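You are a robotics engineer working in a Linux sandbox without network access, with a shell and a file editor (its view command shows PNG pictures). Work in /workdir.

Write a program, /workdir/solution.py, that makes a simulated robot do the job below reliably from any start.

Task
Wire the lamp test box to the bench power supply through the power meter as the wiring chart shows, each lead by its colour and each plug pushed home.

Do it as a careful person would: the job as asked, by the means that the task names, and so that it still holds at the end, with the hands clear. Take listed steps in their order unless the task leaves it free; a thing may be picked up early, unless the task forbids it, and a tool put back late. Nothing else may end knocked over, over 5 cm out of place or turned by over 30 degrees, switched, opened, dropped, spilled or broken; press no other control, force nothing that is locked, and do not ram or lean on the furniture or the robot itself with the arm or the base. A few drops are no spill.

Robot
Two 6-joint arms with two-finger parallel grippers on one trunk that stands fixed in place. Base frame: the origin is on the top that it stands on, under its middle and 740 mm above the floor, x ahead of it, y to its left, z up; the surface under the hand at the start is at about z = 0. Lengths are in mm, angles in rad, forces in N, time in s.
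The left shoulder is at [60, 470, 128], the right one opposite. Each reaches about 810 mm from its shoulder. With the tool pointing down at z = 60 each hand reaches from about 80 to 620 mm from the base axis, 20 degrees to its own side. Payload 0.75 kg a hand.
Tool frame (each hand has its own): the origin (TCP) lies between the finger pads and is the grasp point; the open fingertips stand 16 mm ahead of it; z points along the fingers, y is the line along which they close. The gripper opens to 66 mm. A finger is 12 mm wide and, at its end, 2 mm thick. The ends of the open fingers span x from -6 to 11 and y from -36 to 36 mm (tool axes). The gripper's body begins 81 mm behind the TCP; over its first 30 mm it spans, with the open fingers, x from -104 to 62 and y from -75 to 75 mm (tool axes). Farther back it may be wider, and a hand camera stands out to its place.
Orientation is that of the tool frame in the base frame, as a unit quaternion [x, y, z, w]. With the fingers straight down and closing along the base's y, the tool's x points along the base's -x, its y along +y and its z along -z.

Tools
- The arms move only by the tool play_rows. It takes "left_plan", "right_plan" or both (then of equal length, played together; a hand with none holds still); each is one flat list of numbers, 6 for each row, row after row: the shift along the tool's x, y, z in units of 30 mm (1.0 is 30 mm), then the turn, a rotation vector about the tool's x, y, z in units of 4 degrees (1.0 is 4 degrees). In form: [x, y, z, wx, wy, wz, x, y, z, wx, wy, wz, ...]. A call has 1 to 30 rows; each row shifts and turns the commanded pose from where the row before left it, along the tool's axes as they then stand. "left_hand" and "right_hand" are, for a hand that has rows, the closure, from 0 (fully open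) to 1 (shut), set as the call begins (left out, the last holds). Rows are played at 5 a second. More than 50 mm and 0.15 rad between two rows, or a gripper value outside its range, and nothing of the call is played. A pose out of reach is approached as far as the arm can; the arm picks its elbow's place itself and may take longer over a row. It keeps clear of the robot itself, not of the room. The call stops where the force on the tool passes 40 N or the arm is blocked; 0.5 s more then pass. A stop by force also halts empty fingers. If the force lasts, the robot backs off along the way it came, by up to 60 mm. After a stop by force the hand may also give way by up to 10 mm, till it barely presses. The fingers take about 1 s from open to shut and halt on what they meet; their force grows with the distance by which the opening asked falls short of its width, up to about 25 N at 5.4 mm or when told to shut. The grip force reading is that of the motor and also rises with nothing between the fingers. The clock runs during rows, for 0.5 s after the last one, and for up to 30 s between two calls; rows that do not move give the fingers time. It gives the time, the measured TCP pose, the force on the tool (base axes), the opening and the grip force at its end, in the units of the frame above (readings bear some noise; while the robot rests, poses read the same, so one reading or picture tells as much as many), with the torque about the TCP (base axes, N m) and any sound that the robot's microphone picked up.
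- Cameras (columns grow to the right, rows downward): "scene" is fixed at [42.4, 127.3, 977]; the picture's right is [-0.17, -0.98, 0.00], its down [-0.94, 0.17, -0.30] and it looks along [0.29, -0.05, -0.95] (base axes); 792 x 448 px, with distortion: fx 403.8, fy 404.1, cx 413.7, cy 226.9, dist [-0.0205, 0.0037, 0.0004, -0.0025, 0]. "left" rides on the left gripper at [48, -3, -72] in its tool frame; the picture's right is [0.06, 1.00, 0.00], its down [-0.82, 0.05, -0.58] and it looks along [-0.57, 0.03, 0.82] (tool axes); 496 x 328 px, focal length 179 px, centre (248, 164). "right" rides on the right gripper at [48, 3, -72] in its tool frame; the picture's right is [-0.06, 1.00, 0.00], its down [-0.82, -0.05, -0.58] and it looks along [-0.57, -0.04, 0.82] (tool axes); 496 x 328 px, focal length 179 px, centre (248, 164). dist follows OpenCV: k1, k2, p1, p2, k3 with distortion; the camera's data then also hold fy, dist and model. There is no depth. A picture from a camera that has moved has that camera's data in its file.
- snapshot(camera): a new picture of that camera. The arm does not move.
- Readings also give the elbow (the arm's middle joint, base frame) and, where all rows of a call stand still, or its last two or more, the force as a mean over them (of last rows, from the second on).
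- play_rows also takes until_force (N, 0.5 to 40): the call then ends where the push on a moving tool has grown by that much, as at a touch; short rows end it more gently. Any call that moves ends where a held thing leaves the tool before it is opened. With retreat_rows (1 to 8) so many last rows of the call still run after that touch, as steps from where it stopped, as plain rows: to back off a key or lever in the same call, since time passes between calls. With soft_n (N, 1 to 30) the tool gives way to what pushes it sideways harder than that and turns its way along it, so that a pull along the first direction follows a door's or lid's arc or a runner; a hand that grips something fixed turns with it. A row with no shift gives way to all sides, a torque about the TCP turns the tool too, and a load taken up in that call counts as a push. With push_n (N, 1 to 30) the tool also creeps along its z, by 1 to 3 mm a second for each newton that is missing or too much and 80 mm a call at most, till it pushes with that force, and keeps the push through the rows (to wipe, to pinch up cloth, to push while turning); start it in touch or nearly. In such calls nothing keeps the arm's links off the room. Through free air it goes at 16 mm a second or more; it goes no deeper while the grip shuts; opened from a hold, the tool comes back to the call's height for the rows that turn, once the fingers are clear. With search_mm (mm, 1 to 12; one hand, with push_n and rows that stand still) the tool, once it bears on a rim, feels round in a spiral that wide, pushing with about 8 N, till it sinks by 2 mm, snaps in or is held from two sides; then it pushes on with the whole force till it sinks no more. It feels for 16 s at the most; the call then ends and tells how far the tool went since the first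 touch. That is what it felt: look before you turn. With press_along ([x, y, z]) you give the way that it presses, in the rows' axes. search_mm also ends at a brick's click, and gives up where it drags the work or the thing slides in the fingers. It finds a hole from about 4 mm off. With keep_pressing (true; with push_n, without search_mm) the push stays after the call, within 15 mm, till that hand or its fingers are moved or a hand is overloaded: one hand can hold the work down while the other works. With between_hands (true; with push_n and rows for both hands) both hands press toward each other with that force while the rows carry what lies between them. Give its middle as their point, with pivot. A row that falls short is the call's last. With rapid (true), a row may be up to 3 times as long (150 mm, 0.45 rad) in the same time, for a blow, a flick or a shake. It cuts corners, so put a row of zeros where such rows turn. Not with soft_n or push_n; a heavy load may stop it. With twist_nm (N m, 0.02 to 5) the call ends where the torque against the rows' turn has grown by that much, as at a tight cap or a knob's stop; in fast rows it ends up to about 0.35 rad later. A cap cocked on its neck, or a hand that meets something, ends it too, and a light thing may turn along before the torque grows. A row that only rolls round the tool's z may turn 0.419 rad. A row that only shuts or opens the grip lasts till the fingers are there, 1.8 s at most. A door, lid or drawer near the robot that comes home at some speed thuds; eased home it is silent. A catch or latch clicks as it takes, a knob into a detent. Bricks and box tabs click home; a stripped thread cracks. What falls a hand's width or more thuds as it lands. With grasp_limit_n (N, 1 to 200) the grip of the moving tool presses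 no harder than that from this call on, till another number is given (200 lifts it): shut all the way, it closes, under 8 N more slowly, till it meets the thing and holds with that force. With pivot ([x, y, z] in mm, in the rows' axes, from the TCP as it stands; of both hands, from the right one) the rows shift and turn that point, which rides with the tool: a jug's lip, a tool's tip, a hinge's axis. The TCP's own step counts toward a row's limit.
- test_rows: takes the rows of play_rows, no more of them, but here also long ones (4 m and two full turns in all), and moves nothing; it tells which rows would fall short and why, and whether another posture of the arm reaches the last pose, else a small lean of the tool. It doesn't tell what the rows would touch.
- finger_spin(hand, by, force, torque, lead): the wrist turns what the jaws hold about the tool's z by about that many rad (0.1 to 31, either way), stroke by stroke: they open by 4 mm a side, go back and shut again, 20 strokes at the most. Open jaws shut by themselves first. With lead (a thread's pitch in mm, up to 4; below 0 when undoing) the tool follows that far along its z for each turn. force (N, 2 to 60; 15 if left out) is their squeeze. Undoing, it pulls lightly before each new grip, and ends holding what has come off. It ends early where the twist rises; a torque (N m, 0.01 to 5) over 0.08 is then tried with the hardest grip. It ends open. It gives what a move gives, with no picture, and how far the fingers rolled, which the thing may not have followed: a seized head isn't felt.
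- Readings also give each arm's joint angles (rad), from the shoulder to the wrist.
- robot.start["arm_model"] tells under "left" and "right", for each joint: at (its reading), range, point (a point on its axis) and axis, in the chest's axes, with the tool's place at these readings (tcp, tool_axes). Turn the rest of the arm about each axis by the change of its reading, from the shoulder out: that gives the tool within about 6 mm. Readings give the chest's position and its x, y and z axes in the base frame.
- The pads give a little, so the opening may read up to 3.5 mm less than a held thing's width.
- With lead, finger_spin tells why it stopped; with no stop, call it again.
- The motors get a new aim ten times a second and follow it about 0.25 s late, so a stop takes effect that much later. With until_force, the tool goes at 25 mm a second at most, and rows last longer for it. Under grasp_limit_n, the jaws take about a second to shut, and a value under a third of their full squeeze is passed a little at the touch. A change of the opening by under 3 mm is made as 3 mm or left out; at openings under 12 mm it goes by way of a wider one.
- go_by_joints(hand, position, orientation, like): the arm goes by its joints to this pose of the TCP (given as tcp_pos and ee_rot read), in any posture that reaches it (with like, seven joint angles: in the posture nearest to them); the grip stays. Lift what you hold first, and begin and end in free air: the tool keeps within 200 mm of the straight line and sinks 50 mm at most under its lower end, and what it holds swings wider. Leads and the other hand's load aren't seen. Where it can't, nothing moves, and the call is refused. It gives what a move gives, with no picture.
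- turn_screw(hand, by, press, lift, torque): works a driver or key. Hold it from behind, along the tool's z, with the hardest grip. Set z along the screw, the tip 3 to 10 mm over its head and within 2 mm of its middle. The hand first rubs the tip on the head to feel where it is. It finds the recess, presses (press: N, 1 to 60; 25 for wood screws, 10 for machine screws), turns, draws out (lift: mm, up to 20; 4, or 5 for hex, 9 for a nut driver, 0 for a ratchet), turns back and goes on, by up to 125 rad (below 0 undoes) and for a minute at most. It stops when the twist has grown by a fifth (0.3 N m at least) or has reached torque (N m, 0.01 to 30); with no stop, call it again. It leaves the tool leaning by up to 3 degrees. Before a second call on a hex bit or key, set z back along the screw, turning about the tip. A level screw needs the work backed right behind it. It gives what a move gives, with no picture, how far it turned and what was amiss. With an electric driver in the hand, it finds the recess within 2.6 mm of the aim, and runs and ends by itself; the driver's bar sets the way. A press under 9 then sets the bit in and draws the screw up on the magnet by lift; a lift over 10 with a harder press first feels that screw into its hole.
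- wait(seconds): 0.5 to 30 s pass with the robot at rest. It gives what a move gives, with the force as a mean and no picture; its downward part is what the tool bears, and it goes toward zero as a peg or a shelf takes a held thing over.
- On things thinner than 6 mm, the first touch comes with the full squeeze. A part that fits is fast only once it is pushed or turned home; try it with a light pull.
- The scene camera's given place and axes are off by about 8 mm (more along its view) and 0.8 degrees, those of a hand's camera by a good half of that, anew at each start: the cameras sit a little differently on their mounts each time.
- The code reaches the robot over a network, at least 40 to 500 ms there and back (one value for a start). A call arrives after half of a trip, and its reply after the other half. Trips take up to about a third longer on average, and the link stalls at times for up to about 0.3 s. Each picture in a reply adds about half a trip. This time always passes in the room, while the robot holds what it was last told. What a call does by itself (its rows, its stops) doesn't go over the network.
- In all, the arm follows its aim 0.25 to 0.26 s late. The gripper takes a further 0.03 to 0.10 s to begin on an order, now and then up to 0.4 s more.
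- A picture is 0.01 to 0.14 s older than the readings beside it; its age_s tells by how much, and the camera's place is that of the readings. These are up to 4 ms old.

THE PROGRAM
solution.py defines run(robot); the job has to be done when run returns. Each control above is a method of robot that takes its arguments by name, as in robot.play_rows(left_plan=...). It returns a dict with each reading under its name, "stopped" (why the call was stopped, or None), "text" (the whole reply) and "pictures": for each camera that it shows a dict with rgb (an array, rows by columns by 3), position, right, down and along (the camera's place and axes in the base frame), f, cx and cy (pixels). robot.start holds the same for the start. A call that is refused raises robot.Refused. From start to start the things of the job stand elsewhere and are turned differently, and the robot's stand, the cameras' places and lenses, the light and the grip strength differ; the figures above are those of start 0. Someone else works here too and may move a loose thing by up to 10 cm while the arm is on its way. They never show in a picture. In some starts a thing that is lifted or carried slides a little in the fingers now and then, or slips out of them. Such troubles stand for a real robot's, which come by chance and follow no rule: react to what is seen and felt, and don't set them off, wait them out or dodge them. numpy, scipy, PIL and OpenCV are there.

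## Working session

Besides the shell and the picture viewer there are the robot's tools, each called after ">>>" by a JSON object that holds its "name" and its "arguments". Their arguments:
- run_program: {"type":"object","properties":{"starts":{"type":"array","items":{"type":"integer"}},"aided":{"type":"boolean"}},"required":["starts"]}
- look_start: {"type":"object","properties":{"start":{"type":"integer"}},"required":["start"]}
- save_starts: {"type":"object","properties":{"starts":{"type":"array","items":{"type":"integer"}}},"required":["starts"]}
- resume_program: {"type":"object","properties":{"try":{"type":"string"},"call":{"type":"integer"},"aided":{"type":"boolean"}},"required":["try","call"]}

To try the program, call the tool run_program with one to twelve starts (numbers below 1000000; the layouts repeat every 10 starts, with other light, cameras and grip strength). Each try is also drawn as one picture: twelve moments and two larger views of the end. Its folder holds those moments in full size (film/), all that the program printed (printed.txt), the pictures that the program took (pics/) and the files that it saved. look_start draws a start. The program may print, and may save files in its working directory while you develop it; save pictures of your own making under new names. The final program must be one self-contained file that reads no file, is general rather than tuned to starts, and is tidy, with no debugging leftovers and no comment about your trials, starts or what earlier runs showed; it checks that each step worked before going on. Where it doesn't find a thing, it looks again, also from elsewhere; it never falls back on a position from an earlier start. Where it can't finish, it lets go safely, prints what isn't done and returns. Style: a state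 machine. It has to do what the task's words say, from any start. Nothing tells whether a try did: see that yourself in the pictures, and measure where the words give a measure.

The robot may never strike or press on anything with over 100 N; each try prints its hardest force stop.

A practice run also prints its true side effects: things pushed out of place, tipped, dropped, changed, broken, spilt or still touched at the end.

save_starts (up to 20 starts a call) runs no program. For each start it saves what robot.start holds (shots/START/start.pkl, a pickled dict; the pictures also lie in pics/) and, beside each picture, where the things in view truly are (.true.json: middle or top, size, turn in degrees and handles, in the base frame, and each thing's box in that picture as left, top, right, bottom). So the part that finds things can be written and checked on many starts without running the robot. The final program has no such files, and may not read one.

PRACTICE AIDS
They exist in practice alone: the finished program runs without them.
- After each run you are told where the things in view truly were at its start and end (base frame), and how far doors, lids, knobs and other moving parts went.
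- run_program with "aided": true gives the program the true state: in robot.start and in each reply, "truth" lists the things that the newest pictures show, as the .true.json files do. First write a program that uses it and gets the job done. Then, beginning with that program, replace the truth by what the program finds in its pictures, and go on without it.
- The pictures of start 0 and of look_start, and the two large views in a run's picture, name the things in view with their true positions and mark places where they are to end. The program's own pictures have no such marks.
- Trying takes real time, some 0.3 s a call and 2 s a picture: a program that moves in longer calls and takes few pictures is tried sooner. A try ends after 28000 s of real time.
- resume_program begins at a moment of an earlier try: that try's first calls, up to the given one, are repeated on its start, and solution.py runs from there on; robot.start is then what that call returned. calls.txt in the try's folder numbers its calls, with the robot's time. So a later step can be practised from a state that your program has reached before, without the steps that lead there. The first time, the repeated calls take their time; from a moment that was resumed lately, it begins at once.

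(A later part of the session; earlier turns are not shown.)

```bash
        self.play(arm, [], still=2 + int(5 * abs(closure - arm.closure)), closure=closure)

    def gap(self, arm, joints, opening=None, alone=False):
        other = self.other(arm)
        return clearance(arm, joints, arm.opening if opening is None else opening, self.boxes.values(),
                         None if alone else other.balls(other.joints, other.opening))

    def route(self, arm, goal, step, grip=None):
        """Joint angles of the shortest clear way to a pose: straight, or up, across and down."""
        start, goal_joints = arm.pose(), arm.joints_for(goal)
        if goal_joints is None:
            return None
        need = min(8.0, self.gap(arm, arm.joints) - 1, self.gap(arm, goal_joints) - 1)
        lowest = min(start[2], goal[2], 70.0) - 2
        choices = []
        for height in (75, 105, 135, 170, 210):
            ends = [raised(pose, max(height - pose[2], 0)) for pose in (start, goal)]
            choices.append(ends)
            for back, tilt in ((40, 10), (90, 0)):
                middle = (ends[0] + ends[1]) / 2
                outward = heading_of(middle[:3] - arm.shoulder)
                heading = outward + (wrap(start[3] - outward) + wrap(goal[3] - outward)) / 2
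                choices.append([ends[0], stance(middle[:3] - [back, 0, 0], heading, tilt * DEG), ends[1]])
        for vias in choices:
            corners = [start] + [via for via in vias if np.abs(via - start).max() > 1 and np.abs(via - goal).max() > 1] + [goal]
            legs = [arm.line(first, second, step) for first, second in zip(corners, corners[1:])]
            if any(leg is None for leg in legs):
                continue
            path = [joints for leg in legs for joints in leg]
            between = [(first + second) / 2 for first, second in zip(path, path[1:])]
            if all(self.passes(arm, joints, need, lowest, grip) for joints in path + between):
                return path
        return None

    def passes(self, arm, joints, need, lowest, grip):
        position, axes = arm.tool(joints)
        if grip and min(box_distance(grip.plug(position, axes).tip, box) for box in self.boxes.values()) < 8:
            return False
        return position[2] > lowest and self.gap(arm, joints) > need

    def travel(self, arm, goal, grip=None, **options):
        path = self.route(arm, goal, 22.0 if grip else 36.0, grip)
        if path is None:
            raise Trouble(f'the {arm.name} hand finds no clear way')
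        stopped = self.follow(arm, path, still=2, **options)
        if stopped:
            raise Trouble(f'the {arm.name} hand was stopped on its way: {stopped}')

    def park(self, arm):
        place = stance([270, 400 * arm.side, 215], -0.25 * arm.side, 0.0)
        if np.linalg.norm(arm.tool()[0] - place[:3]) > 25:
            self.travel(arm, place)

E
cat > src/f_job.py <<'E'

# --------------------------------------------------------------------------------------- job

TERMINALS = [(name, index) for name, sockets in BOX_SOCKETS.items() for index in range(len(sockets))]
OPEN, NARROW, SHUT = 0.0, 0.62, 1.0  # closures: for looking, for straddling a plug, for holding
GRIP_TILT = 24 * DEG  # the pin then shows between the fingers, and the hand clears the boxes
GRIP_BACK = 6.0  # the tool point's place behind the middle of a plug's body
FINGERTIP = np.array([7.4, 0.0, 16.0])  # the corner of the fingers that meets the bench first

# Looks over the bench: x, y, z, then heading, tilt and lean in degrees.
SURVEY = {'left': [(330, 330, 190, 0, 0, 0), (310, 270, 120, 0, 25, 8), (290, 210, 125, -35, 22, 10),
                   (230, 240, 185, -30, 0, 0), (335, 160, 190, 0, 0, 0), (300, 120, 125, 35, 25, 0),
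                   (300, 90, 115, 0, 35, 0), (230, 60, 180, 0, 0, -10), (303, 0, 115, 0, 28, -15)],
          'right': [(335, -130, 190, 0, 0, 0), (300, -140, 115, 0, 30, 0), (295, -100, 125, 35, 25, 0),
                    (230, -30, 180, 0, 0, 0), (290, -50, 125, -30, 25, 0), (300, 10, 115, 0, 28, 15),
                    (330, -40, 165, 10, 8, 15)]}


def in_degrees(pose):
    return np.array(pose, float) * [1, 1, 1, DEG, DEG, DEG]


@dataclass
class Move:
    """One plug to be taken by one arm, for one socket (or, with no socket, to be laid down anew)."""
    arm: Arm
    plug: Plug
    tilt: float
    lean: float
    cost: float
    terminal: tuple = None


class Job:
    """The state machine. Each state is a method that gives the next state."""

    def __init__(self, robot):
        self.body = Body(robot)
        self.boxes = self.body.boxes
        self.wiring = {}  # terminal -> colour that the chart asks for
        self.filled = set()  # terminals whose plug is home
        self.loose = []  # (plug, clutter) of the plugs last seen on the bench
        self.move = self.grip = self.colour = None
        self.holding = False
        self.setbacks = 0

    def run(self):
        state = self.survey
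        while state:
            mark(self, state)  #D
            try:
                state = state()
            except Trouble as trouble:
                print(f'{state.__name__}: {trouble}')
                log('TROUBLE', state.__name__, trouble)  #D
                self.setbacks += 1
                state = self.recover if self.setbacks <= MOST_SETBACKS and self.wiring else None
        self.finish()

    # Finding out where things are

    def survey(self):
        body, views = self.body, []
        for arm in (body.right, body.left):
            body.park(body.other(arm))
            own = []
            for pose in SURVEY[arm.name]:
                body.travel(arm, in_degrees(pose))
                own.append(body.look(arm))
            arm.mount, error = fit_mount(own)
            log('mount', arm.name, arm.mount.round(1), round(error, 2))  #D
            arm.mount_known = True
            for view in own:
                view.place()
                view.paint()
            views += own
        seen = [(view, box) for view in views for box in find_boxes(view)]
        sockets = []
        for name in BOX_SIZE:
            own = [(view, box) for view, box in seen if box.name == name]
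            if not own:
                raise Trouble(f'the {name} was not found')
            middle = min((box for _, box in own), key=lambda box: sum(np.linalg.norm(box.foot - b.foot) for _, b in own))
            self.boxes[name] = middle
            sockets += [s for view, box in own if np.linalg.norm(box.foot - middle.foot) < 45 for s in socket_sightings(view, [box])]
        arms = body.left, body.right
        error = calibrate(arms, self.boxes, sockets, [])
        log('calib1', len(sockets), round(error, 2))  #D
        sockets = [sighting for view in views for sighting in socket_sightings(view, self.boxes.values())]
        found = [(view, plug) for view in views for colour in COLOURS for plug in self.plugs_in(view, colour)]
        marks = [[(view, view.project(plug.middle)) for view, plug in group] for group in group_plugs(found) if len(group) > 1]
        error = calibrate(arms, self.boxes, sockets, marks)
        log('calib2', len(sockets), [len(m) for m in marks], round(error, 2), *[(np.r_[a.offsets, a.mount_turn] / DEG).round(1) for a in arms], self.boxes)  #D
        self.loose = []
        for mark_ in group_plugs(found):
            view, plug = mark_[0]
            self.loose.append((plug, clutter(view, plug)))
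        return self.read_chart

    def on_bench(self, points):
        clear = np.ones(points.shape[:-1], bool)
        for box in self.boxes.values():
            width, depth, _ = BOX_SIZE[box.name]
            clear &= block_distance(points, box, (0, -width / 2, -50), (depth + 200, width / 2, 50)) > 1
        return clear

    def plugs_in(self, view, colour):
        """The loose plugs of a colour in a picture."""
        seated = [self.seated_plug(terminal).middle for terminal in self.filled if self.wiring[terminal] == colour]
        return [plug for plug in find_plugs(view, colour, self.on_bench)
                if all(np.linalg.norm(np.cross(unit(plug.middle - view.position), middle - view.position)) > 11 for middle in seated)]

    def seated_plug(self, terminal):
        box = self.boxes[terminal[0]]
        return Plug(self.wiring[terminal], box.socket(terminal[1]) - PLUG_FRONT * level(box.heading), level(box.heading))

    def read_chart(self):
        body, arm, meter = self.body, self.body.left, self.boxes['meter']
        votes = []
        for back, left, height, tilt in ((70, 0, 200, 35), (110, 25, 220, 40), (50, -20, 190, 25), (130, 0, 160, 35)):
            body.travel(arm, stance(meter.point(-back, left, height), meter.heading, tilt * DEG, -10 * DEG))
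            votes += chart_votes(body.look(arm), meter.point(245, 0, 0))
            order = max(set(votes), key=votes.count, default=None)
            log('chart', order, votes.count(order), len(votes))  #D
            if votes.count(order) >= max(6, 0.7 * len(votes)):
                self.wiring = dict(zip(TERMINALS, order))
                return self.next_lead
        raise Trouble('the wiring chart could not be read')

    def open_terminals(self, colour=None):
        return [terminal for terminal, wanted in self.wiring.items() if terminal not in self.filled and colour in (None, wanted)]

    def next_lead(self):
        """Finish a lead that is begun; else take the one nearest to the boxes that lies free."""
        colours = [colour for colour in COLOURS if self.open_terminals(colour)]
        if not colours:
            return None

        def urgency(colour):
            own = [plug.middle[0] - 300 * mess for plug, mess in self.loose if plug.colour == colour]
            return len(self.open_terminals(colour)) == 1, np.mean(own) if own else 0.0

        self.colour = max(colours, key=urgency)
        return self.find_plugs

    def find_plugs(self):
        """Look over the bench, first where the lead is expected, till its loose plugs are seen."""
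        body, colour = self.body, self.colour
        wanted = len(self.open_terminals(colour))
        spots = [plug.middle for plug, _ in self.loose if plug.colour == colour]
        expected = np.mean(spots, 0) if spots else self.seated_plug(self.open_terminals(colour)[0]).middle - [90, 0, 0]
        places = [np.array([x, y, 0.0]) for x in (345, 235) for y in range(-260, 481, 120)]
        places.sort(key=lambda place: np.linalg.norm((place - expected) * [1.5, 1, 0]))
        found = []
        for place in [expected.clip([190, -260, 0], [350, 480, 0])] + places:
            arm = body.left if place[1] > (-10 if body.right.tool()[0][1] < -300 else 50) else body.right
            body.park(body.other(arm))
            leans = [stance([place[0], place[1], 150], 0, 0, -arm.side * lean * DEG) for lean in (0, 10, 20)]
            pose = next((pose for pose in leans if arm.room(pose) > 0), None)
            if pose is None:
                continue
            body.travel(arm, pose, closure=OPEN)
            view = body.look(arm)
            found += [(view, plug) for plug in self.plugs_in(view, colour)]
            groups = group_plugs(found)
            log('found', colour, [(g[0][1].middle.round(), round(heading_of(g[0][1].axis) / DEG), round(g[0][1].match, 2), round(clutter(*g[0]), 2)) for g in groups])  #D
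            if len(groups) >= wanted:
                break
        if not found:
            raise Trouble(f'no loose {colour} plug was found')
        self.loose = [pair for pair in self.loose if pair[0].colour != colour]
        self.loose += [(group[0][1], clutter(*group[0])) for group in groups]
        return self.choose_move

    # Planning

    def grasp_stance(self, plug, tilt, lean):
        """The pose in which the fingertips stand on the bench on either side of a plug's body."""
        heading = heading_of(plug.axis)
        axes = tool_axes(heading, tilt, lean)
        depth = (tool_axes(0, tilt) @ FINGERTIP)[2]
        above = -depth - PLUG_RADIUS + (0.5 + 7 * abs(np.sin(lean))) / np.cos(lean)
        return stance(plug.middle - GRIP_BACK * plug.axis + above * np.cross(axes[:, 1], -plug.axis), heading, tilt, lean)

    def best_grasp(self, arm, plug, tilts):
        """The least awkward way for an arm to take a plug, or None."""
        moves = []
        for tilt in tilts:
            for lean in np.arange(-36, 37, 4) * DEG:
                pose = self.grasp_stance(plug, tilt, lean)
                room = min(arm.room(pose), arm.room(raised(pose, 55)))
                if room < 0.02:
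                    continue
                gap = min(self.body.gap(arm, arm.joints_for(raised(pose, up)), 26, alone=True) for up in (0, 20, 40))
                if gap > 2:
                    cost = (lean / (12 * DEG)) ** 2 + max(9 - gap, 0) ** 2 / 10 + 20 * max(0.15 - room, 0) + abs(tilt - GRIP_TILT) / (10 * DEG)
                    moves.append(Move(arm, plug, tilt, lean, cost))
        return min(moves, key=lambda move: move.cost, default=None)

    def arm_for(self, terminal):
        """The arm that plugs a socket: the right one for the lamp box, while the left holds it."""
        return self.body.right if terminal[0] == 'lamp' else self.body.left

    def choose_move(self):
        terminals = self.open_terminals(self.colour)
        plugs = [(plug, mess) for plug, mess in self.loose if plug.colour == self.colour]
        moves = []
        for plug, mess in plugs:
            for terminal in terminals:
                move = self.best_grasp(self.arm_for(terminal), plug, [GRIP_TILT])
                if move:
                    # The lead stays untwisted if its left plug goes to the left socket.
                    on_left = sum(np.sign(np.cross(plug.axis, plug.middle - other.middle)[2]) for other, _ in plugs)
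                    crossed = on_left * (1 if terminal == terminals[0] else -1) < 0
                    move.terminal = terminal
                    move.cost += 25 * mess + 2 * crossed + 1.5 * (terminal[0] != 'meter')
                    moves.append(move)
            for arm in (self.body.left, self.body.right):
                move = self.best_grasp(arm, plug, np.array([-10, 0, 12, 24, 36]) * DEG)
                if move:
                    move.cost += 25 * mess + 7
                    moves.append(move)
        if not moves:
            raise Trouble(f'no {self.colour} plug can be reached')
        self.move = move = min(moves, key=lambda move: move.cost)
        log('move', self.colour, move.arm.name, move.terminal, move.plug.middle.round(), 'tilt', round(move.tilt / DEG), 'lean', round(move.lean / DEG), 'cost', round(move.cost, 1))  #D
        return self.pick

    # Taking a plug

    def pick(self):
        body, move = self.body, self.move
        arm, plug = move.arm, move.plug
        body.park(body.other(arm))
        body.travel(arm, raised(self.grasp_stance(plug, move.tilt, move.lean), 55), closure=NARROW)
        for height in (24, 4):
            view = body.look(arm)
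            near = [seen for seen in self.plugs_in(view, self.colour)
                    if np.linalg.norm(seen.middle - plug.middle) < 16 and seen.axis @ plug.axis > 0.9]
            if not near:
                raise Trouble(f'the {self.colour} plug is not where it was seen')
            plug = fit_lying_plug(view, near[0], free_height=True)
            log('plug', plug.middle.round(1), round(heading_of(plug.axis) / DEG, 1), round(plug.match, 2), 'clutter', round(clutter(view, plug), 2))  #D
            note(view, plug)  #D
            pose = self.grasp_stance(plug, move.tilt, move.lean)
            body.go(arm, raised(pose, height))
            body.settle(arm, raised(pose, height), 1.5)
        body.follow(arm, arm.line(arm.pose(), raised(pose, -1), 2.5), free=False)
        touching = arm.aim + arm.bracing(arm.joints, -5 * UP, pose[:3])
        body.play(arm, [touching])
        log('touch err', (arm.tool()[0] - pose[:3]).round(1))  #D
        body.grip(arm, SHUT)
        position, axes = arm.tool()
        frame = tool_axes(0, move.tilt)
        middle = (axes.T @ (plug.middle - position)) @ frame.T
        log('in hand', middle.round(1), 'w', arm.opening)  #D
        self.grip = Grip(self.colour, (middle * [1, 0, 1]) @ frame, move.tilt)
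        self.loose = [pair for pair in self.loose if pair[0] is not move.plug]
        if not 8.5 < arm.opening < 13:
            raise Trouble(f'the fingers did not close on the {self.colour} plug alone')
        body.go(arm, raised(pose, 55), step=8)
        view = body.look(arm)
        self.grip, match = fit_grip(view, self.grip, (6, 0.5, 1.0, 8, 2))
        log('grip', show_grip(self.grip), round(match, 2))  #D
        note(view, self.grip.plug(*arm.tool()))  #D
        if match < 0.6 or arm.opening < 8.5:
            raise Trouble(f'the {self.colour} plug is not in the fingers')
        return self.carry if move.terminal else self.lay_down

    def lay_down(self):
        """Lay the plug where the arm that has to plug it in can take it well."""
        body, arm, grip = self.body, self.move.arm, self.grip
        terminal = min(self.open_terminals(self.colour), key=lambda terminal: terminal[0] != 'meter')
        socket = self.seated_plug(terminal).middle
        anchors = [self.seated_plug(t).middle - [25, 0, 0] for t in self.filled if self.wiring[t] == self.colour]
        choices = []
        for x in (230, 265, 300):
            for y in socket[1] + np.arange(-60, 121, 30):
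                for heading in np.array([-40, -20, 0, 20, 40]) * DEG:
                    plug = Plug(self.colour, np.array([x, y, PLUG_RADIUS]), level(heading))
                    if any(np.linalg.norm(plug.middle - 25 * plug.axis - anchor) > 215 for anchor in anchors):
                        continue
                    pose = grip.stance_for(plug.tip, heading, 0.0)
                    taking = self.grasp_stance(plug, GRIP_TILT, 0.0)
                    room = min(arm.room(pose), arm.room(raised(pose, 55)), self.arm_for(terminal).room(raised(taking, 55)))
                    if room > 0.05 and body.gap(arm, arm.joints_for(pose), 26) > 3:
                        crowd = sum(max(70 - np.linalg.norm(plug.middle - other.middle), 0) for other, _ in self.loose)
                        choices.append((abs(heading) + abs(y - socket[1]) / 100 + abs(x - 265) / 100 + crowd / 15 - 3 * min(room, 0.3), pose, plug))
        if not choices:
            raise Trouble('there is no place to lay the plug down')
        _, pose, plug = min(choices, key=lambda choice: choice[0])
        body.travel(arm, raised(pose, 45), grip)
        body.go(arm, raised(pose, 1), step=8, free=False)
        body.grip(arm, NARROW)
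        self.grip = None
        body.go(arm, raised(pose, 60))
        self.loose.append((plug, 0.0))
        return self.find_plugs

    # Plugging it in

    def carry(self):
        body, arm, (name, index) = self.body, self.move.arm, self.move.terminal
        box = self.boxes[name]
        self.socket, self.doubt = box.socket(index), 9.0 * np.eye(3)

        def awkwardness(lean):
            pose = self.grip.stance_for(box.socket(index) + 17 * level(box.heading), box.heading, lean)
            room = min(arm.room(pose), arm.room(pose - np.r_[50 * level(box.heading), 0, 0, 0]))
            gap = body.gap(arm, arm.joints_for(pose), 20, alone=True) if room > 0 else -99
            return abs(lean - (22 * DEG if name == 'lamp' else 0)) + 8 * max(0.25 - room, 0) + 0.2 * max(4 - gap, 0)

        self.lean = min(np.arange(-30, 36, 5) * DEG, key=awkwardness)
        log('lean', round(self.lean / DEG))  #D
        body.travel(arm, self.socket_stance(32), self.grip)
        self.sight_socket(wide=True)
        return self.hold_lamp if name == 'lamp' else self.line_up

    def socket_stance(self, gap):
        """The pose that holds the pin's tip this far in front of the socket."""
        heading = self.boxes[self.move.terminal[0]].heading
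        return self.grip.stance_for(self.socket - gap * level(heading), heading, self.lean)

    def tip_error(self):
        """The gap between the pin's tip and the panel, and how far the tip is off the socket's axis."""
        heading = self.boxes[self.move.terminal[0]].heading
        error = (self.socket - self.grip.plug(*self.move.arm.tool()).tip) @ rot_z(heading)
        return error[0], np.linalg.norm(error[1:])

    def sight_socket(self, wide=False):
        """Take a picture, and from it the plug's place in the fingers and the socket's place."""
        arm, (name, index) = self.move.arm, self.move.terminal
        box, collar = self.boxes[name], BOX_SOCKETS[name][index][1]
        inward = level(box.heading)
        view = self.body.look(arm)
        if wide:
            steps = np.arange(-16, 16.1, 1.0)
            grid = self.socket + steps[:, None, None] * np.cross(UP, inward) + steps[:, None] * UP
            scores = np.nan_to_num(collar_score(view, grid, box.heading, collar))
            scores = cv2.GaussianBlur(scores.astype(np.float32), (0, 0), 1)
            log('wide', round(float(scores.max()), 2), (grid[np.unravel_index(scores.argmax(), scores.shape)] - self.socket).round())  #D
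            if scores.max() < 0.5:
                raise Trouble(f'the socket of the {name} is not where it was seen')
            self.socket = grid[np.unravel_index(scores.argmax(), scores.shape)]

        def on_panel(pixels):
            rays = view.rays(pixels)
            return view.position + rays * ((self.socket - view.position) @ inward / np.maximum(rays @ inward, 1e-3))[:, None]

        def same_colour(pixels):
            hits = on_panel(pixels)
            if self.colour == 'black':
                return hits[:, 2] > -12
            return (np.linalg.norm(hits - self.socket, axis=1) < COLLAR_RADIUS + 2.5) & (collar == self.colour)

        def behind_plug(pixels):
            plug = self.grip.plug(*arm.tool())
            parts = PLUG_SHELL[0], PLUG_PIN
            return np.min([outside_distance(view.project(cone_points(plug, part)), pixels) for part in parts], 0) < 2.5

        self.grip, match = fit_grip(view, self.grip, (4, 0.4, 0.7, 5, 1.5) if wide else (1.5, 0.3, 0.4, 2, 0.7), same_colour)
        if match < 0.55 or arm.opening < 8.5:
            raise Trouble(f'the {self.colour} plug is no longer held well')
        centre, quality = fit_collar(view, self.socket, box.heading, behind_plug)
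        sight = unit(centre - view.position)
        noise = 0.06 * np.eye(3) + 4.0 * np.outer(sight, sight)
        self.doubt = self.doubt + 0.25 * np.eye(3)
        log('collar', ((centre - self.socket) @ rot_z(box.heading)).round(1), 'q', round(quality, 1), 'grip', show_grip(self.grip), round(match, 2))  #D
        if quality > 2.5 and np.linalg.norm(centre - self.socket) < 12:
            gain = self.doubt @ np.linalg.inv(self.doubt + noise)
            self.socket, self.doubt = self.socket + gain @ (centre - self.socket), self.doubt - gain @ self.doubt
        log('   tip error', ((self.socket - self.grip.plug(*arm.tool()).tip) @ rot_z(box.heading)).round(1))  #D
        note(view, self.grip.plug(*arm.tool()), (self.socket, box.heading))  #D

    def hold_lamp(self):
        """Press the light lamp box onto the bench with the free hand's fingertips."""
        body, lamp = self.body, self.boxes['lamp']
        arm, worker = body.other(self.move.arm), self.move.arm
        busy = np.vstack([worker.balls(worker.joints_for(self.socket_stance(gap)), 24) for gap in (32, 8, -17)])
        others = [box for box in self.boxes.values() if box is not lamp]
        choices = []
        for inward, left in ((128, 38), (128, 10), (24, 38)):
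            spot = lamp.point(inward, left, LAMP_TOP)
            for heading in np.arange(-105, 1, 15) * DEG:
                for tilt in np.array([15, 25, 35, 43, 50]) * DEG:
                    for lean in np.array([-30, -15, 0, 15]) * DEG:
                        pose = stance(spot - tool_axes(heading, tilt, lean) @ FINGERTIP, heading, tilt, lean)
                        if min(arm.room(pose), arm.room(raised(pose, 30))) > 0.02:
                            balls = np.vstack([arm.balls(arm.joints_for(raised(pose, up)), 0)[10:] for up in (0, 30)])
                            gap = min(ball_gap(balls, busy), *[(box_distance(balls[:, :3], box) - balls[:, 3]).min() + 15 for box in others])
                            choices.append((min(gap, 35) - 10 * abs(tilt) - 10 * abs(lean), pose, spot))
        for score, pose, spot in sorted(choices, key=lambda choice: -choice[0])[:12]:
            if body.route(arm, raised(pose, 30), 36.0):
                break
        else:
            raise Trouble('the free hand cannot reach the lamp box')
        log('hold', round(score), (pose / [1, 1, 1, DEG, DEG, DEG]).round())  #D
        body.travel(arm, raised(pose, 30), closure=SHUT)
        body.go(arm, raised(pose, 8))
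        body.settle(arm, raised(pose, 8), 2.5)
        self.holding = True
        body.follow(arm, arm.line(arm.pose(), raised(pose, -3), 3.0), free=False)
        touch = arm.aim
        body.play(arm, [touch + arm.bracing(arm.joints, -share * HOLD_FORCE * UP, spot) for share in np.linspace(0.2, 1, 6)], still=2)
        log('holding', (arm.tool()[0] - pose[:3]).round(1), arm.force)  #D
        return self.line_up

    def let_lamp_go(self):
        body, arm = self.body, self.body.left
        if self.holding:
            self.holding = False
            pose = arm.pose()
            body.play(arm, np.linspace(arm.aim, arm.joints + arm.lag, 5)[1:], still=0)
            body.go(arm, raised(pose, 35))
            body.park(arm)

    def line_up(self):
        """Bring the tip to the socket in ever shorter steps, all forward, so that no joint turns back."""
        body, arm = self.body, self.move.arm
        for gap in (20, 11, 6, 3):
            body.go(arm, self.socket_stance(gap), step=4.0)
            self.sight_socket()
        return self.enter

    def enter(self):
        body, arm = self.body, self.move.arm
        body.go(arm, self.socket_stance(-7), step=2.5, free=False)
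        gap, off = self.tip_error()
        log('entered', round(gap, 1), round(off, 1))  #D
        self.sight_socket()
        gap, off = self.tip_error()
        if gap < -3.5:
            return self.push_home
        self.tries = getattr(self, 'tries', 0) + 1
        if self.tries > 12:
            raise Trouble('the pin does not find the hole')
        body.go(arm, self.socket_stance(24), step=5.0)
        return self.line_up

    def push_home(self):
        body, arm = self.body, self.move.arm
        inward = level(self.boxes[self.move.terminal[0]].heading)
        for force in (22, 27, 32):
            plug = self.grip.plug(*arm.tool())
            pose = arm.pose()
            pose[:3] += (self.tip_error()[0] + PLUG_TIP - PLUG_FRONT) * inward
            start, home = arm.joints, arm.joints_for(pose)
            lead = arm.bracing(home, force * inward, plug.tip)
            rise = [start + arm.lag + share * (home - start + lead) for share in (0.15, 0.3, 0.45, 0.6, 0.72, 0.82, 0.9, 0.96, 1, 1, 1)]
            fall = [home + arm.lag + share * lead for share in (0.75, 0.5, 0.25, 0.1)]
            body.sounds.clear()
            body.play(arm, rise + fall)
            log('pushed', force, np.round(self.tip_error(), 1), body.sounds)  #D
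            if any('snap' in sound for sound in body.sounds):
                self.filled.add(self.move.terminal)
                return self.release
            self.sight_socket()
        raise Trouble('the plug does not go home')

    def release(self):
        body, arm = self.body, self.move.arm
        body.play(arm, [arm.joints + arm.lag], still=0)
        body.grip(arm, 0.7)
        self.grip = None
        pose = arm.pose()
        pose[:3] -= 40 * arm.tool()[1][:, 2]
        body.go(arm, pose, step=8)
        body.look(arm)  #D
        self.let_lamp_go()
        return self.next_lead

    def recover(self):
        return None

    def finish(self):
        missing = self.open_terminals() if self.wiring else TERMINALS
        print('all plugs are home' if not missing else f'not done: {missing}')


MOST_SETBACKS = 0
LAMP_TOP, HOLD_FORCE = 88.0, 24.0


def run(robot):
    robot = Counted(robot)  #D
    return dev_run(robot)  #D
    Job(robot).run()
E
cat > src/z_dev.py <<'E'


# ---- development only
import os, pickle, time, traceback, copy
np.set_printoptions(suppress=True, linewidth=220, legacy='1.25')
_dev = dict(calls=0, pics=0, log=None, t=0, truth=None, t0=time.time())
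def log(*a):
    if _dev['log'] is None: _dev['log'] = open('log.txt', 'a', buffering=1)
    print(*a, file=_dev['log'])
class Counted:
    def __init__(s, robot): s._r = robot; s.start = robot.start; s.Refused = robot.Refused
    def __getattr__(s, name):
        f = getattr(s._r, name)
        def call(**kw):
            _dev['calls'] += 1; r = f(**kw); _dev['t'] = r.get('t', _dev['t'])
            if name == 'snapshot': _dev['truth'] = r.get('truth')
            return r
        return call
def trace(arm, reply):
    skip = ('t:', 'chest') + tuple(h + k for h in ('left', 'right') for k in ('_tcp', '_ee', '_force', '_moment', '_width', '_gripper', '_joint', '_elbow', ' joints allow', '_mean'))
    extra = [l for l in reply['text'].split('\n') if l and not l.startswith(skip) and 'stops so far' not in l]
    log(f"      . {_dev['calls']} {arm.name[0]}", arm.tool()[0].round(1), 'lead', ((arm.aim - arm.joints) * 1000).round().astype(int), 'F', arm.force, 'w', arm.opening, *extra)
def dump(view, picture):
    _dev['pics'] += 1; view.n = _dev['pics']
    pickle.dump(dict(picture=picture, arm=copy.deepcopy(view.arm), joints=view.joints, opening=view.opening, truth=_dev['truth']), open(f'v{view.n:03d}.pkl', 'wb'))
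    cv2.imwrite(f'v{view.n:03d}.png', picture['rgb'][:, :, ::-1])
    log(f"      * {_dev['calls']} v{view.n:03d} {view.arm.name}")
def note(view, plug=None, socket=None):
    u = view.project(plug.middle + 8 * plug.axis); k = 4
    M = np.array([[k, 0, 160 - k * u[0]], [0, k, 240 - k * u[1]]])
    im = cv2.warpAffine((255 * (view.rgb[:, :, ::-1] / 255) ** .7).astype(np.uint8), M, (320, 480), flags=cv2.INTER_CUBIC)
    def draw(P, c):
        for p in P: cv2.circle(im, tuple(np.rint(((p - u) * k + [160, 240]) * 4).astype(int).tolist()), 3, c, -1, cv2.LINE_AA, 2)
    for cone in (PLUG_SHELL[0], PLUG_SHELL[1], PLUG_PIN):
        P = view.project(cone_points(plug, cone)); draw(P[cv2.convexHull(P.astype(np.float32), returnPoints=False).ravel()], (0, 255, 0))
    if socket:
        a = np.linspace(0, 6.283, 24)[:, None]
        draw(view.project(socket[0] + COLLAR_RADIUS * (np.cos(a) * level(socket[1] + np.pi / 2) + np.sin(a) * UP)), (255, 255, 0)); draw([view.project(socket[0])], (255, 255, 0))
    cv2.putText(im, f'v{view.n:03d}', (4, 470), 0, .6, (255, 0, 255), 1)
    cv2.imwrite(f'n{view.n:03d}.png', im)
def show_grip(g): return (g.middle @ tool_axes(0, g.tilt).T).round(1), round(g.tilt / DEG, 1), round(g.swing / DEG, 1)
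def mark(job, state):
    log(f"== {state.__name__} call {_dev['calls']} t {_dev['t']} real {time.time() - _dev['t0']:.0f}")
    robot, job.body.robot = job.body.robot, None
    try: pickle.dump((job.__dict__, state.__name__, _dev['pics']), open(f"state{_dev['calls']:04d}_{state.__name__}.pkl", 'wb'))
    except Exception as e: log('no state saved', e)
    job.body.robot = robot
def dev_run(robot):
    import sys, types
    mod = sys.modules.setdefault(Job.__module__, types.ModuleType(Job.__module__))
    for c in (Arm, Body, Box, Plug, Grip, Move, View): setattr(mod, c.__name__, c)
    job = Job(robot)
    if RESUME:
        d, name, _dev['pics'] = pickle.load(open('/workdir/runs/' + RESUME, 'rb')); job.__dict__.update(d); job.body.robot = robot
        _dev['calls'] = int(RESUME.split('state')[-1][:4]); job.survey = getattr(job, name)
    try: job.run()
    except Exception: log(traceback.format_exc()); print(traceback.format_exc()[-600:])
E
cat > build.py <<'E'
import sys,re,glob
final='final' in sys.argv
res=[a for a in sys.argv[1:] if a.endswith('.pkl')]
src=''.join(open(f).read() for f in sorted(glob.glob('/workdir/src/[a-y]_*.py')))
if final: src=''.join(l for l in src.splitlines(True) if not l.rstrip().endswith('#D'))
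else: src+=open('/workdir/src/z_dev.py').read()+f'RESUME = {res[0].replace("runs/","") if res else None!r}\n'
open('/workdir/solution.py','w').write(src); compile(src,'solution.py','exec'); print(len(src.splitlines()),'lines')
E
python build.py && cat > fake.py <<'E'
# kinematics-only robot, to check the survey's moves offline
import solution as S, pickle, numpy as np
from solution import *
import os; os.chdir('/workdir/tmp')
for s in range(10):
    st=pickle.load(open(f'/workdir/shots/{s}/start.pkl','rb'))
    class R: start=st
    b=Body(R)
    def play(arm,aims,**k): arm.aim=aims[-1]; arm.joints=aims[-1]-arm.lag; N.append(len(aims))
    b.play=play; N=[]
    for arm in (b.right,b.left):
        b.park(b.other(arm))
        for p in SURVEY[arm.name]:
            if s==0: print(arm.name,p,round(arm.room(in_degrees(p)),2))
            b.travel(arm,in_degrees(p))
    print(s,b.left.name,st['left_tcp_pos'],st['right_tcp_pos'],N)
E
python fake.py
```

```text
1440 lines
right (335, -130, 190, 0, 0, 0) 0.59
right (300, -140, 115, 0, 30, 0) 0.73
right (295, -100, 125, 35, 25, 0) 0.55
right (230, -30, 180, 0, 0, 0) 0.55
right (290, -50, 125, -30, 25, 0) 0.65
right (300, 10, 115, 0, 28, 15) 0.66
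right (330, -40, 165, 10, 8, 15) 0.84
left (330, 330, 190, 0, 0, 0) 0.7
left (310, 270, 120, 0, 25, 8) 0.55
left (290, 210, 125, -35, 22, 10) 0.59
left (230, 240, 185, -30, 0, 0) 0.71
left (335, 160, 190, 0, 0, 0) 0.62
left (300, 120, 125, 35, 25, 0) 0.74
left (300, 90, 115, 0, 35, 0) 0.79
left (230, 60, 180, 0, 0, -10) 0.83
left (303, 0, 115, 0, 28, -15) 0.64
0 left [337.8, 296.5, 255.4] [346.0, -64.0, 253.7] [4, 3, 5, 6, 7, 7, 6, 4, 11, 3, 5, 6, 4, 5, 7, 6, 6, 5]
1 left [351.3, 360.7, 318.1] [300.3, -469.8, 324.0] [4, 11, 5, 6, 7, 7, 6, 4, 11, 3, 5, 6, 4, 5, 7, 6, 6, 5]
2 left [309.6, 170.5, 254.6] [341.3, -85.5, 253.5] [7, 3, 5, 6, 7, 7, 6, 4, 11, 3, 5, 6, 4, 5, 7, 6, 6, 5]
3 left [294.6, 298.2, 280.1] [300.1, -469.7, 323.9] [4, 11, 5, 6, 7, 7, 6, 4, 11, 3, 5, 6, 4, 5, 7, 6, 6, 5]
4 left [304.3, 180.3, 254.8] [284.5, -40.8, 276.4] [7, 4, 5, 6, 7, 7, 6, 4, 11, 3, 5, 6, 4, 5, 7, 6, 6, 5]
5 left [335.8, 249.5, 255.1] [300.2, -469.9, 323.9] [5, 11, 5, 6, 7, 7, 6, 4, 11, 3, 5, 6, 4, 5, 7, 6, 6, 5]
6 left [301.5, 382.1, 285.4] [300.7, -469.9, 324.1] [3, 11, 5, 6, 7, 7, 6, 4, 11, 3, 5, 6, 4, 5, 7, 6, 6, 5]
7 left [406.4, 368.4, 255.2] [346.2, -63.0, 252.9] [5, 3, 5, 6, 7, 7, 6, 4, 11, 3, 5, 6, 4, 5, 7, 6, 6, 5]
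8 left [394.7, 393.9, 255.2] [300.3, -470.6, 324.3] [4, 11, 5, 6, 7, 7, 6, 4, 11, 3, 5, 6, 4, 5, 7, 6, 6, 5]
9 left [299.6, 189.8, 255.5] [335.1, -108.5, 253.5] [7, 2, 5, 6, 7, 7, 6, 4, 11, 3, 5, 6, 4, 5, 7, 6, 6, 5]
```

```bash
cd /workdir && ls && wc -l src/* && cat build.py && cat src/a_head.py
```

```text
__pycache__
an1.py
an2.py
an3.py
an4.py
an5.py
an6.py
an7.py
build.py
crop.py
devlib.py
fake.py
lay.py
log.txt
mont.py
pics
runs
shots
solution.py
src
start0
t1.py
t2.py
t3.py
t4.py
t5.py
t6.py
t7.py
tmp
  104 src/a_head.py
  366 src/b_vision.py
  157 src/c_arm.py
  132 src/d_scene.py
  136 src/e_robot.py
  487 src/f_job.py
   57 src/z_dev.py
 1439 total
import sys,re,glob
final='final' in sys.argv
res=[a for a in sys.argv[1:] if a.endswith('.pkl')]
src=''.join(open(f).read() for f in sorted(glob.glob('/workdir/src/[a-y]_*.py')))
if final: src=''.join(l for l in src.splitlines(True) if not l.rstrip().endswith('#D'))
else: src+=open('/workdir/src/z_dev.py').read()+f'RESUME = {res[0].replace("runs/","") if res else None!r}\n'
open('/workdir/solution.py','w').write(src); compile(src,'solution.py','exec'); print(len(src.splitlines()),'lines')
"""Wire the lamp test box to the bench supply through the power meter, as the chart shows.

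Lengths are in mm, angles in rad, forces in N. Everything is found with the two hand cameras.
"""
from dataclasses import dataclass, field

import cv2
import numpy as np
from scipy.optimize import least_squares
from scipy.spatial.transform import Rotation

UP = np.array([0.0, 0.0, 1.0])
DEG = np.pi / 180
COLOURS = ('red', 'black', 'yellow', 'blue')

# A banana plug, as pieces of cones (from, radius, to, radius) along its axis. The origin is the
# middle of its body, and the pin points toward plus.
PLUG_RADIUS = 6.0
PLUG_FRONT, PLUG_TIP, PLUG_TAIL = 12.5, 29.5, -24.5
PLUG_SHELL = ((-12.5, 5.85, PLUG_FRONT, 5.85), (PLUG_TAIL, 2.4, -12.5, 4.55), (-29.0, 1.85, PLUG_TAIL, 1.85))
PLUG_PIN = (PLUG_FRONT, 1.9, PLUG_TIP - 0.5, 1.5)
BRASS = 0.42  # how yellow a pin looks, next to yellow plastic

# The boxes: width, depth, height, and the sockets as (offset to the left, colour of the collar).
SOCKET_HEIGHT, COLLAR_RADIUS = 36.0, 9.5
BOX_SIZE = {'supply': (130, 150, 132), 'meter': (180, 150, 102), 'lamp': (120, 150, 95)}
BOX_SOCKETS = {'supply': ((21, 'red'), (-21, 'black')),
               'meter': ((66, 'red'), (26, 'black'), (-26, 'red'), (-66, 'black')),
               'lamp': ((21, 'red'), (-21, 'black'))}

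# Outline of one finger as its camera sees it (tool axes, y from the pad's face).
FINGER_OUTLINE = np.array([[18.8, 28.4, -42.5], [7.4, 1.5, 16.0], [7.4, 0.3, 16.0],
                           [-2.4, 0.3, 16.0], [-27.2, 7.0, -53.5]])


# ---------------------------------------------------------------------------------- geometry

def unit(vector):
    return vector / np.linalg.norm(vector)


def level(heading):
    """The horizontal unit vector of a heading."""
    return np.array([np.cos(heading), np.sin(heading), 0.0])


def heading_of(vector):
    return np.arctan2(vector[1], vector[0])


def wrap(angle):
    return (angle + np.pi) % (2 * np.pi) - np.pi


def turn(rotation_vector):
    return cv2.Rodrigues(np.asarray(rotation_vector, float))[0]


def turn_between(axes_from, axes_to):
    """The rotation vector, in the first axes, that carries them into the second."""
    return Rotation.from_matrix(axes_from.T @ axes_to).as_rotvec()


def rot_y(angle):
    c, s = np.cos(angle), np.sin(angle)
    return np.array([[c, 0, s], [0, 1, 0], [-s, 0, c]])


def rot_z(angle):
    c, s = np.cos(angle), np.sin(angle)
    return np.array([[c, -s, 0], [s, c, 0], [0, 0, 1]])


def tool_axes(heading, tilt, lean=0.0):
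    """Fingers down, tilted toward the heading and rolled about it (plus: the wrist to the right)."""
    return rot_z(heading) @ turn([lean, 0, 0]) @ rot_y(np.pi - tilt)


@dataclass
class Box:
    """A box on the bench: the middle of its front face's foot, and the way plugs go in."""
    name: str
    foot: np.ndarray
    heading: float

    def point(self, inward, left, height):
        return self.foot + rot_z(self.heading) @ [inward, left, height]

    def socket(self, index):
        return self.point(0, BOX_SOCKETS[self.name][index][0], SOCKET_HEIGHT)


@dataclass
class Plug:
    """A plug: the middle of its body, the way its pin points, and how well it matched."""
    colour: str
    middle: np.ndarray
    axis: np.ndarray
    match: float = 0.0

    @property
    def tip(self):
        return self.middle + PLUG_TIP * self.axis
```

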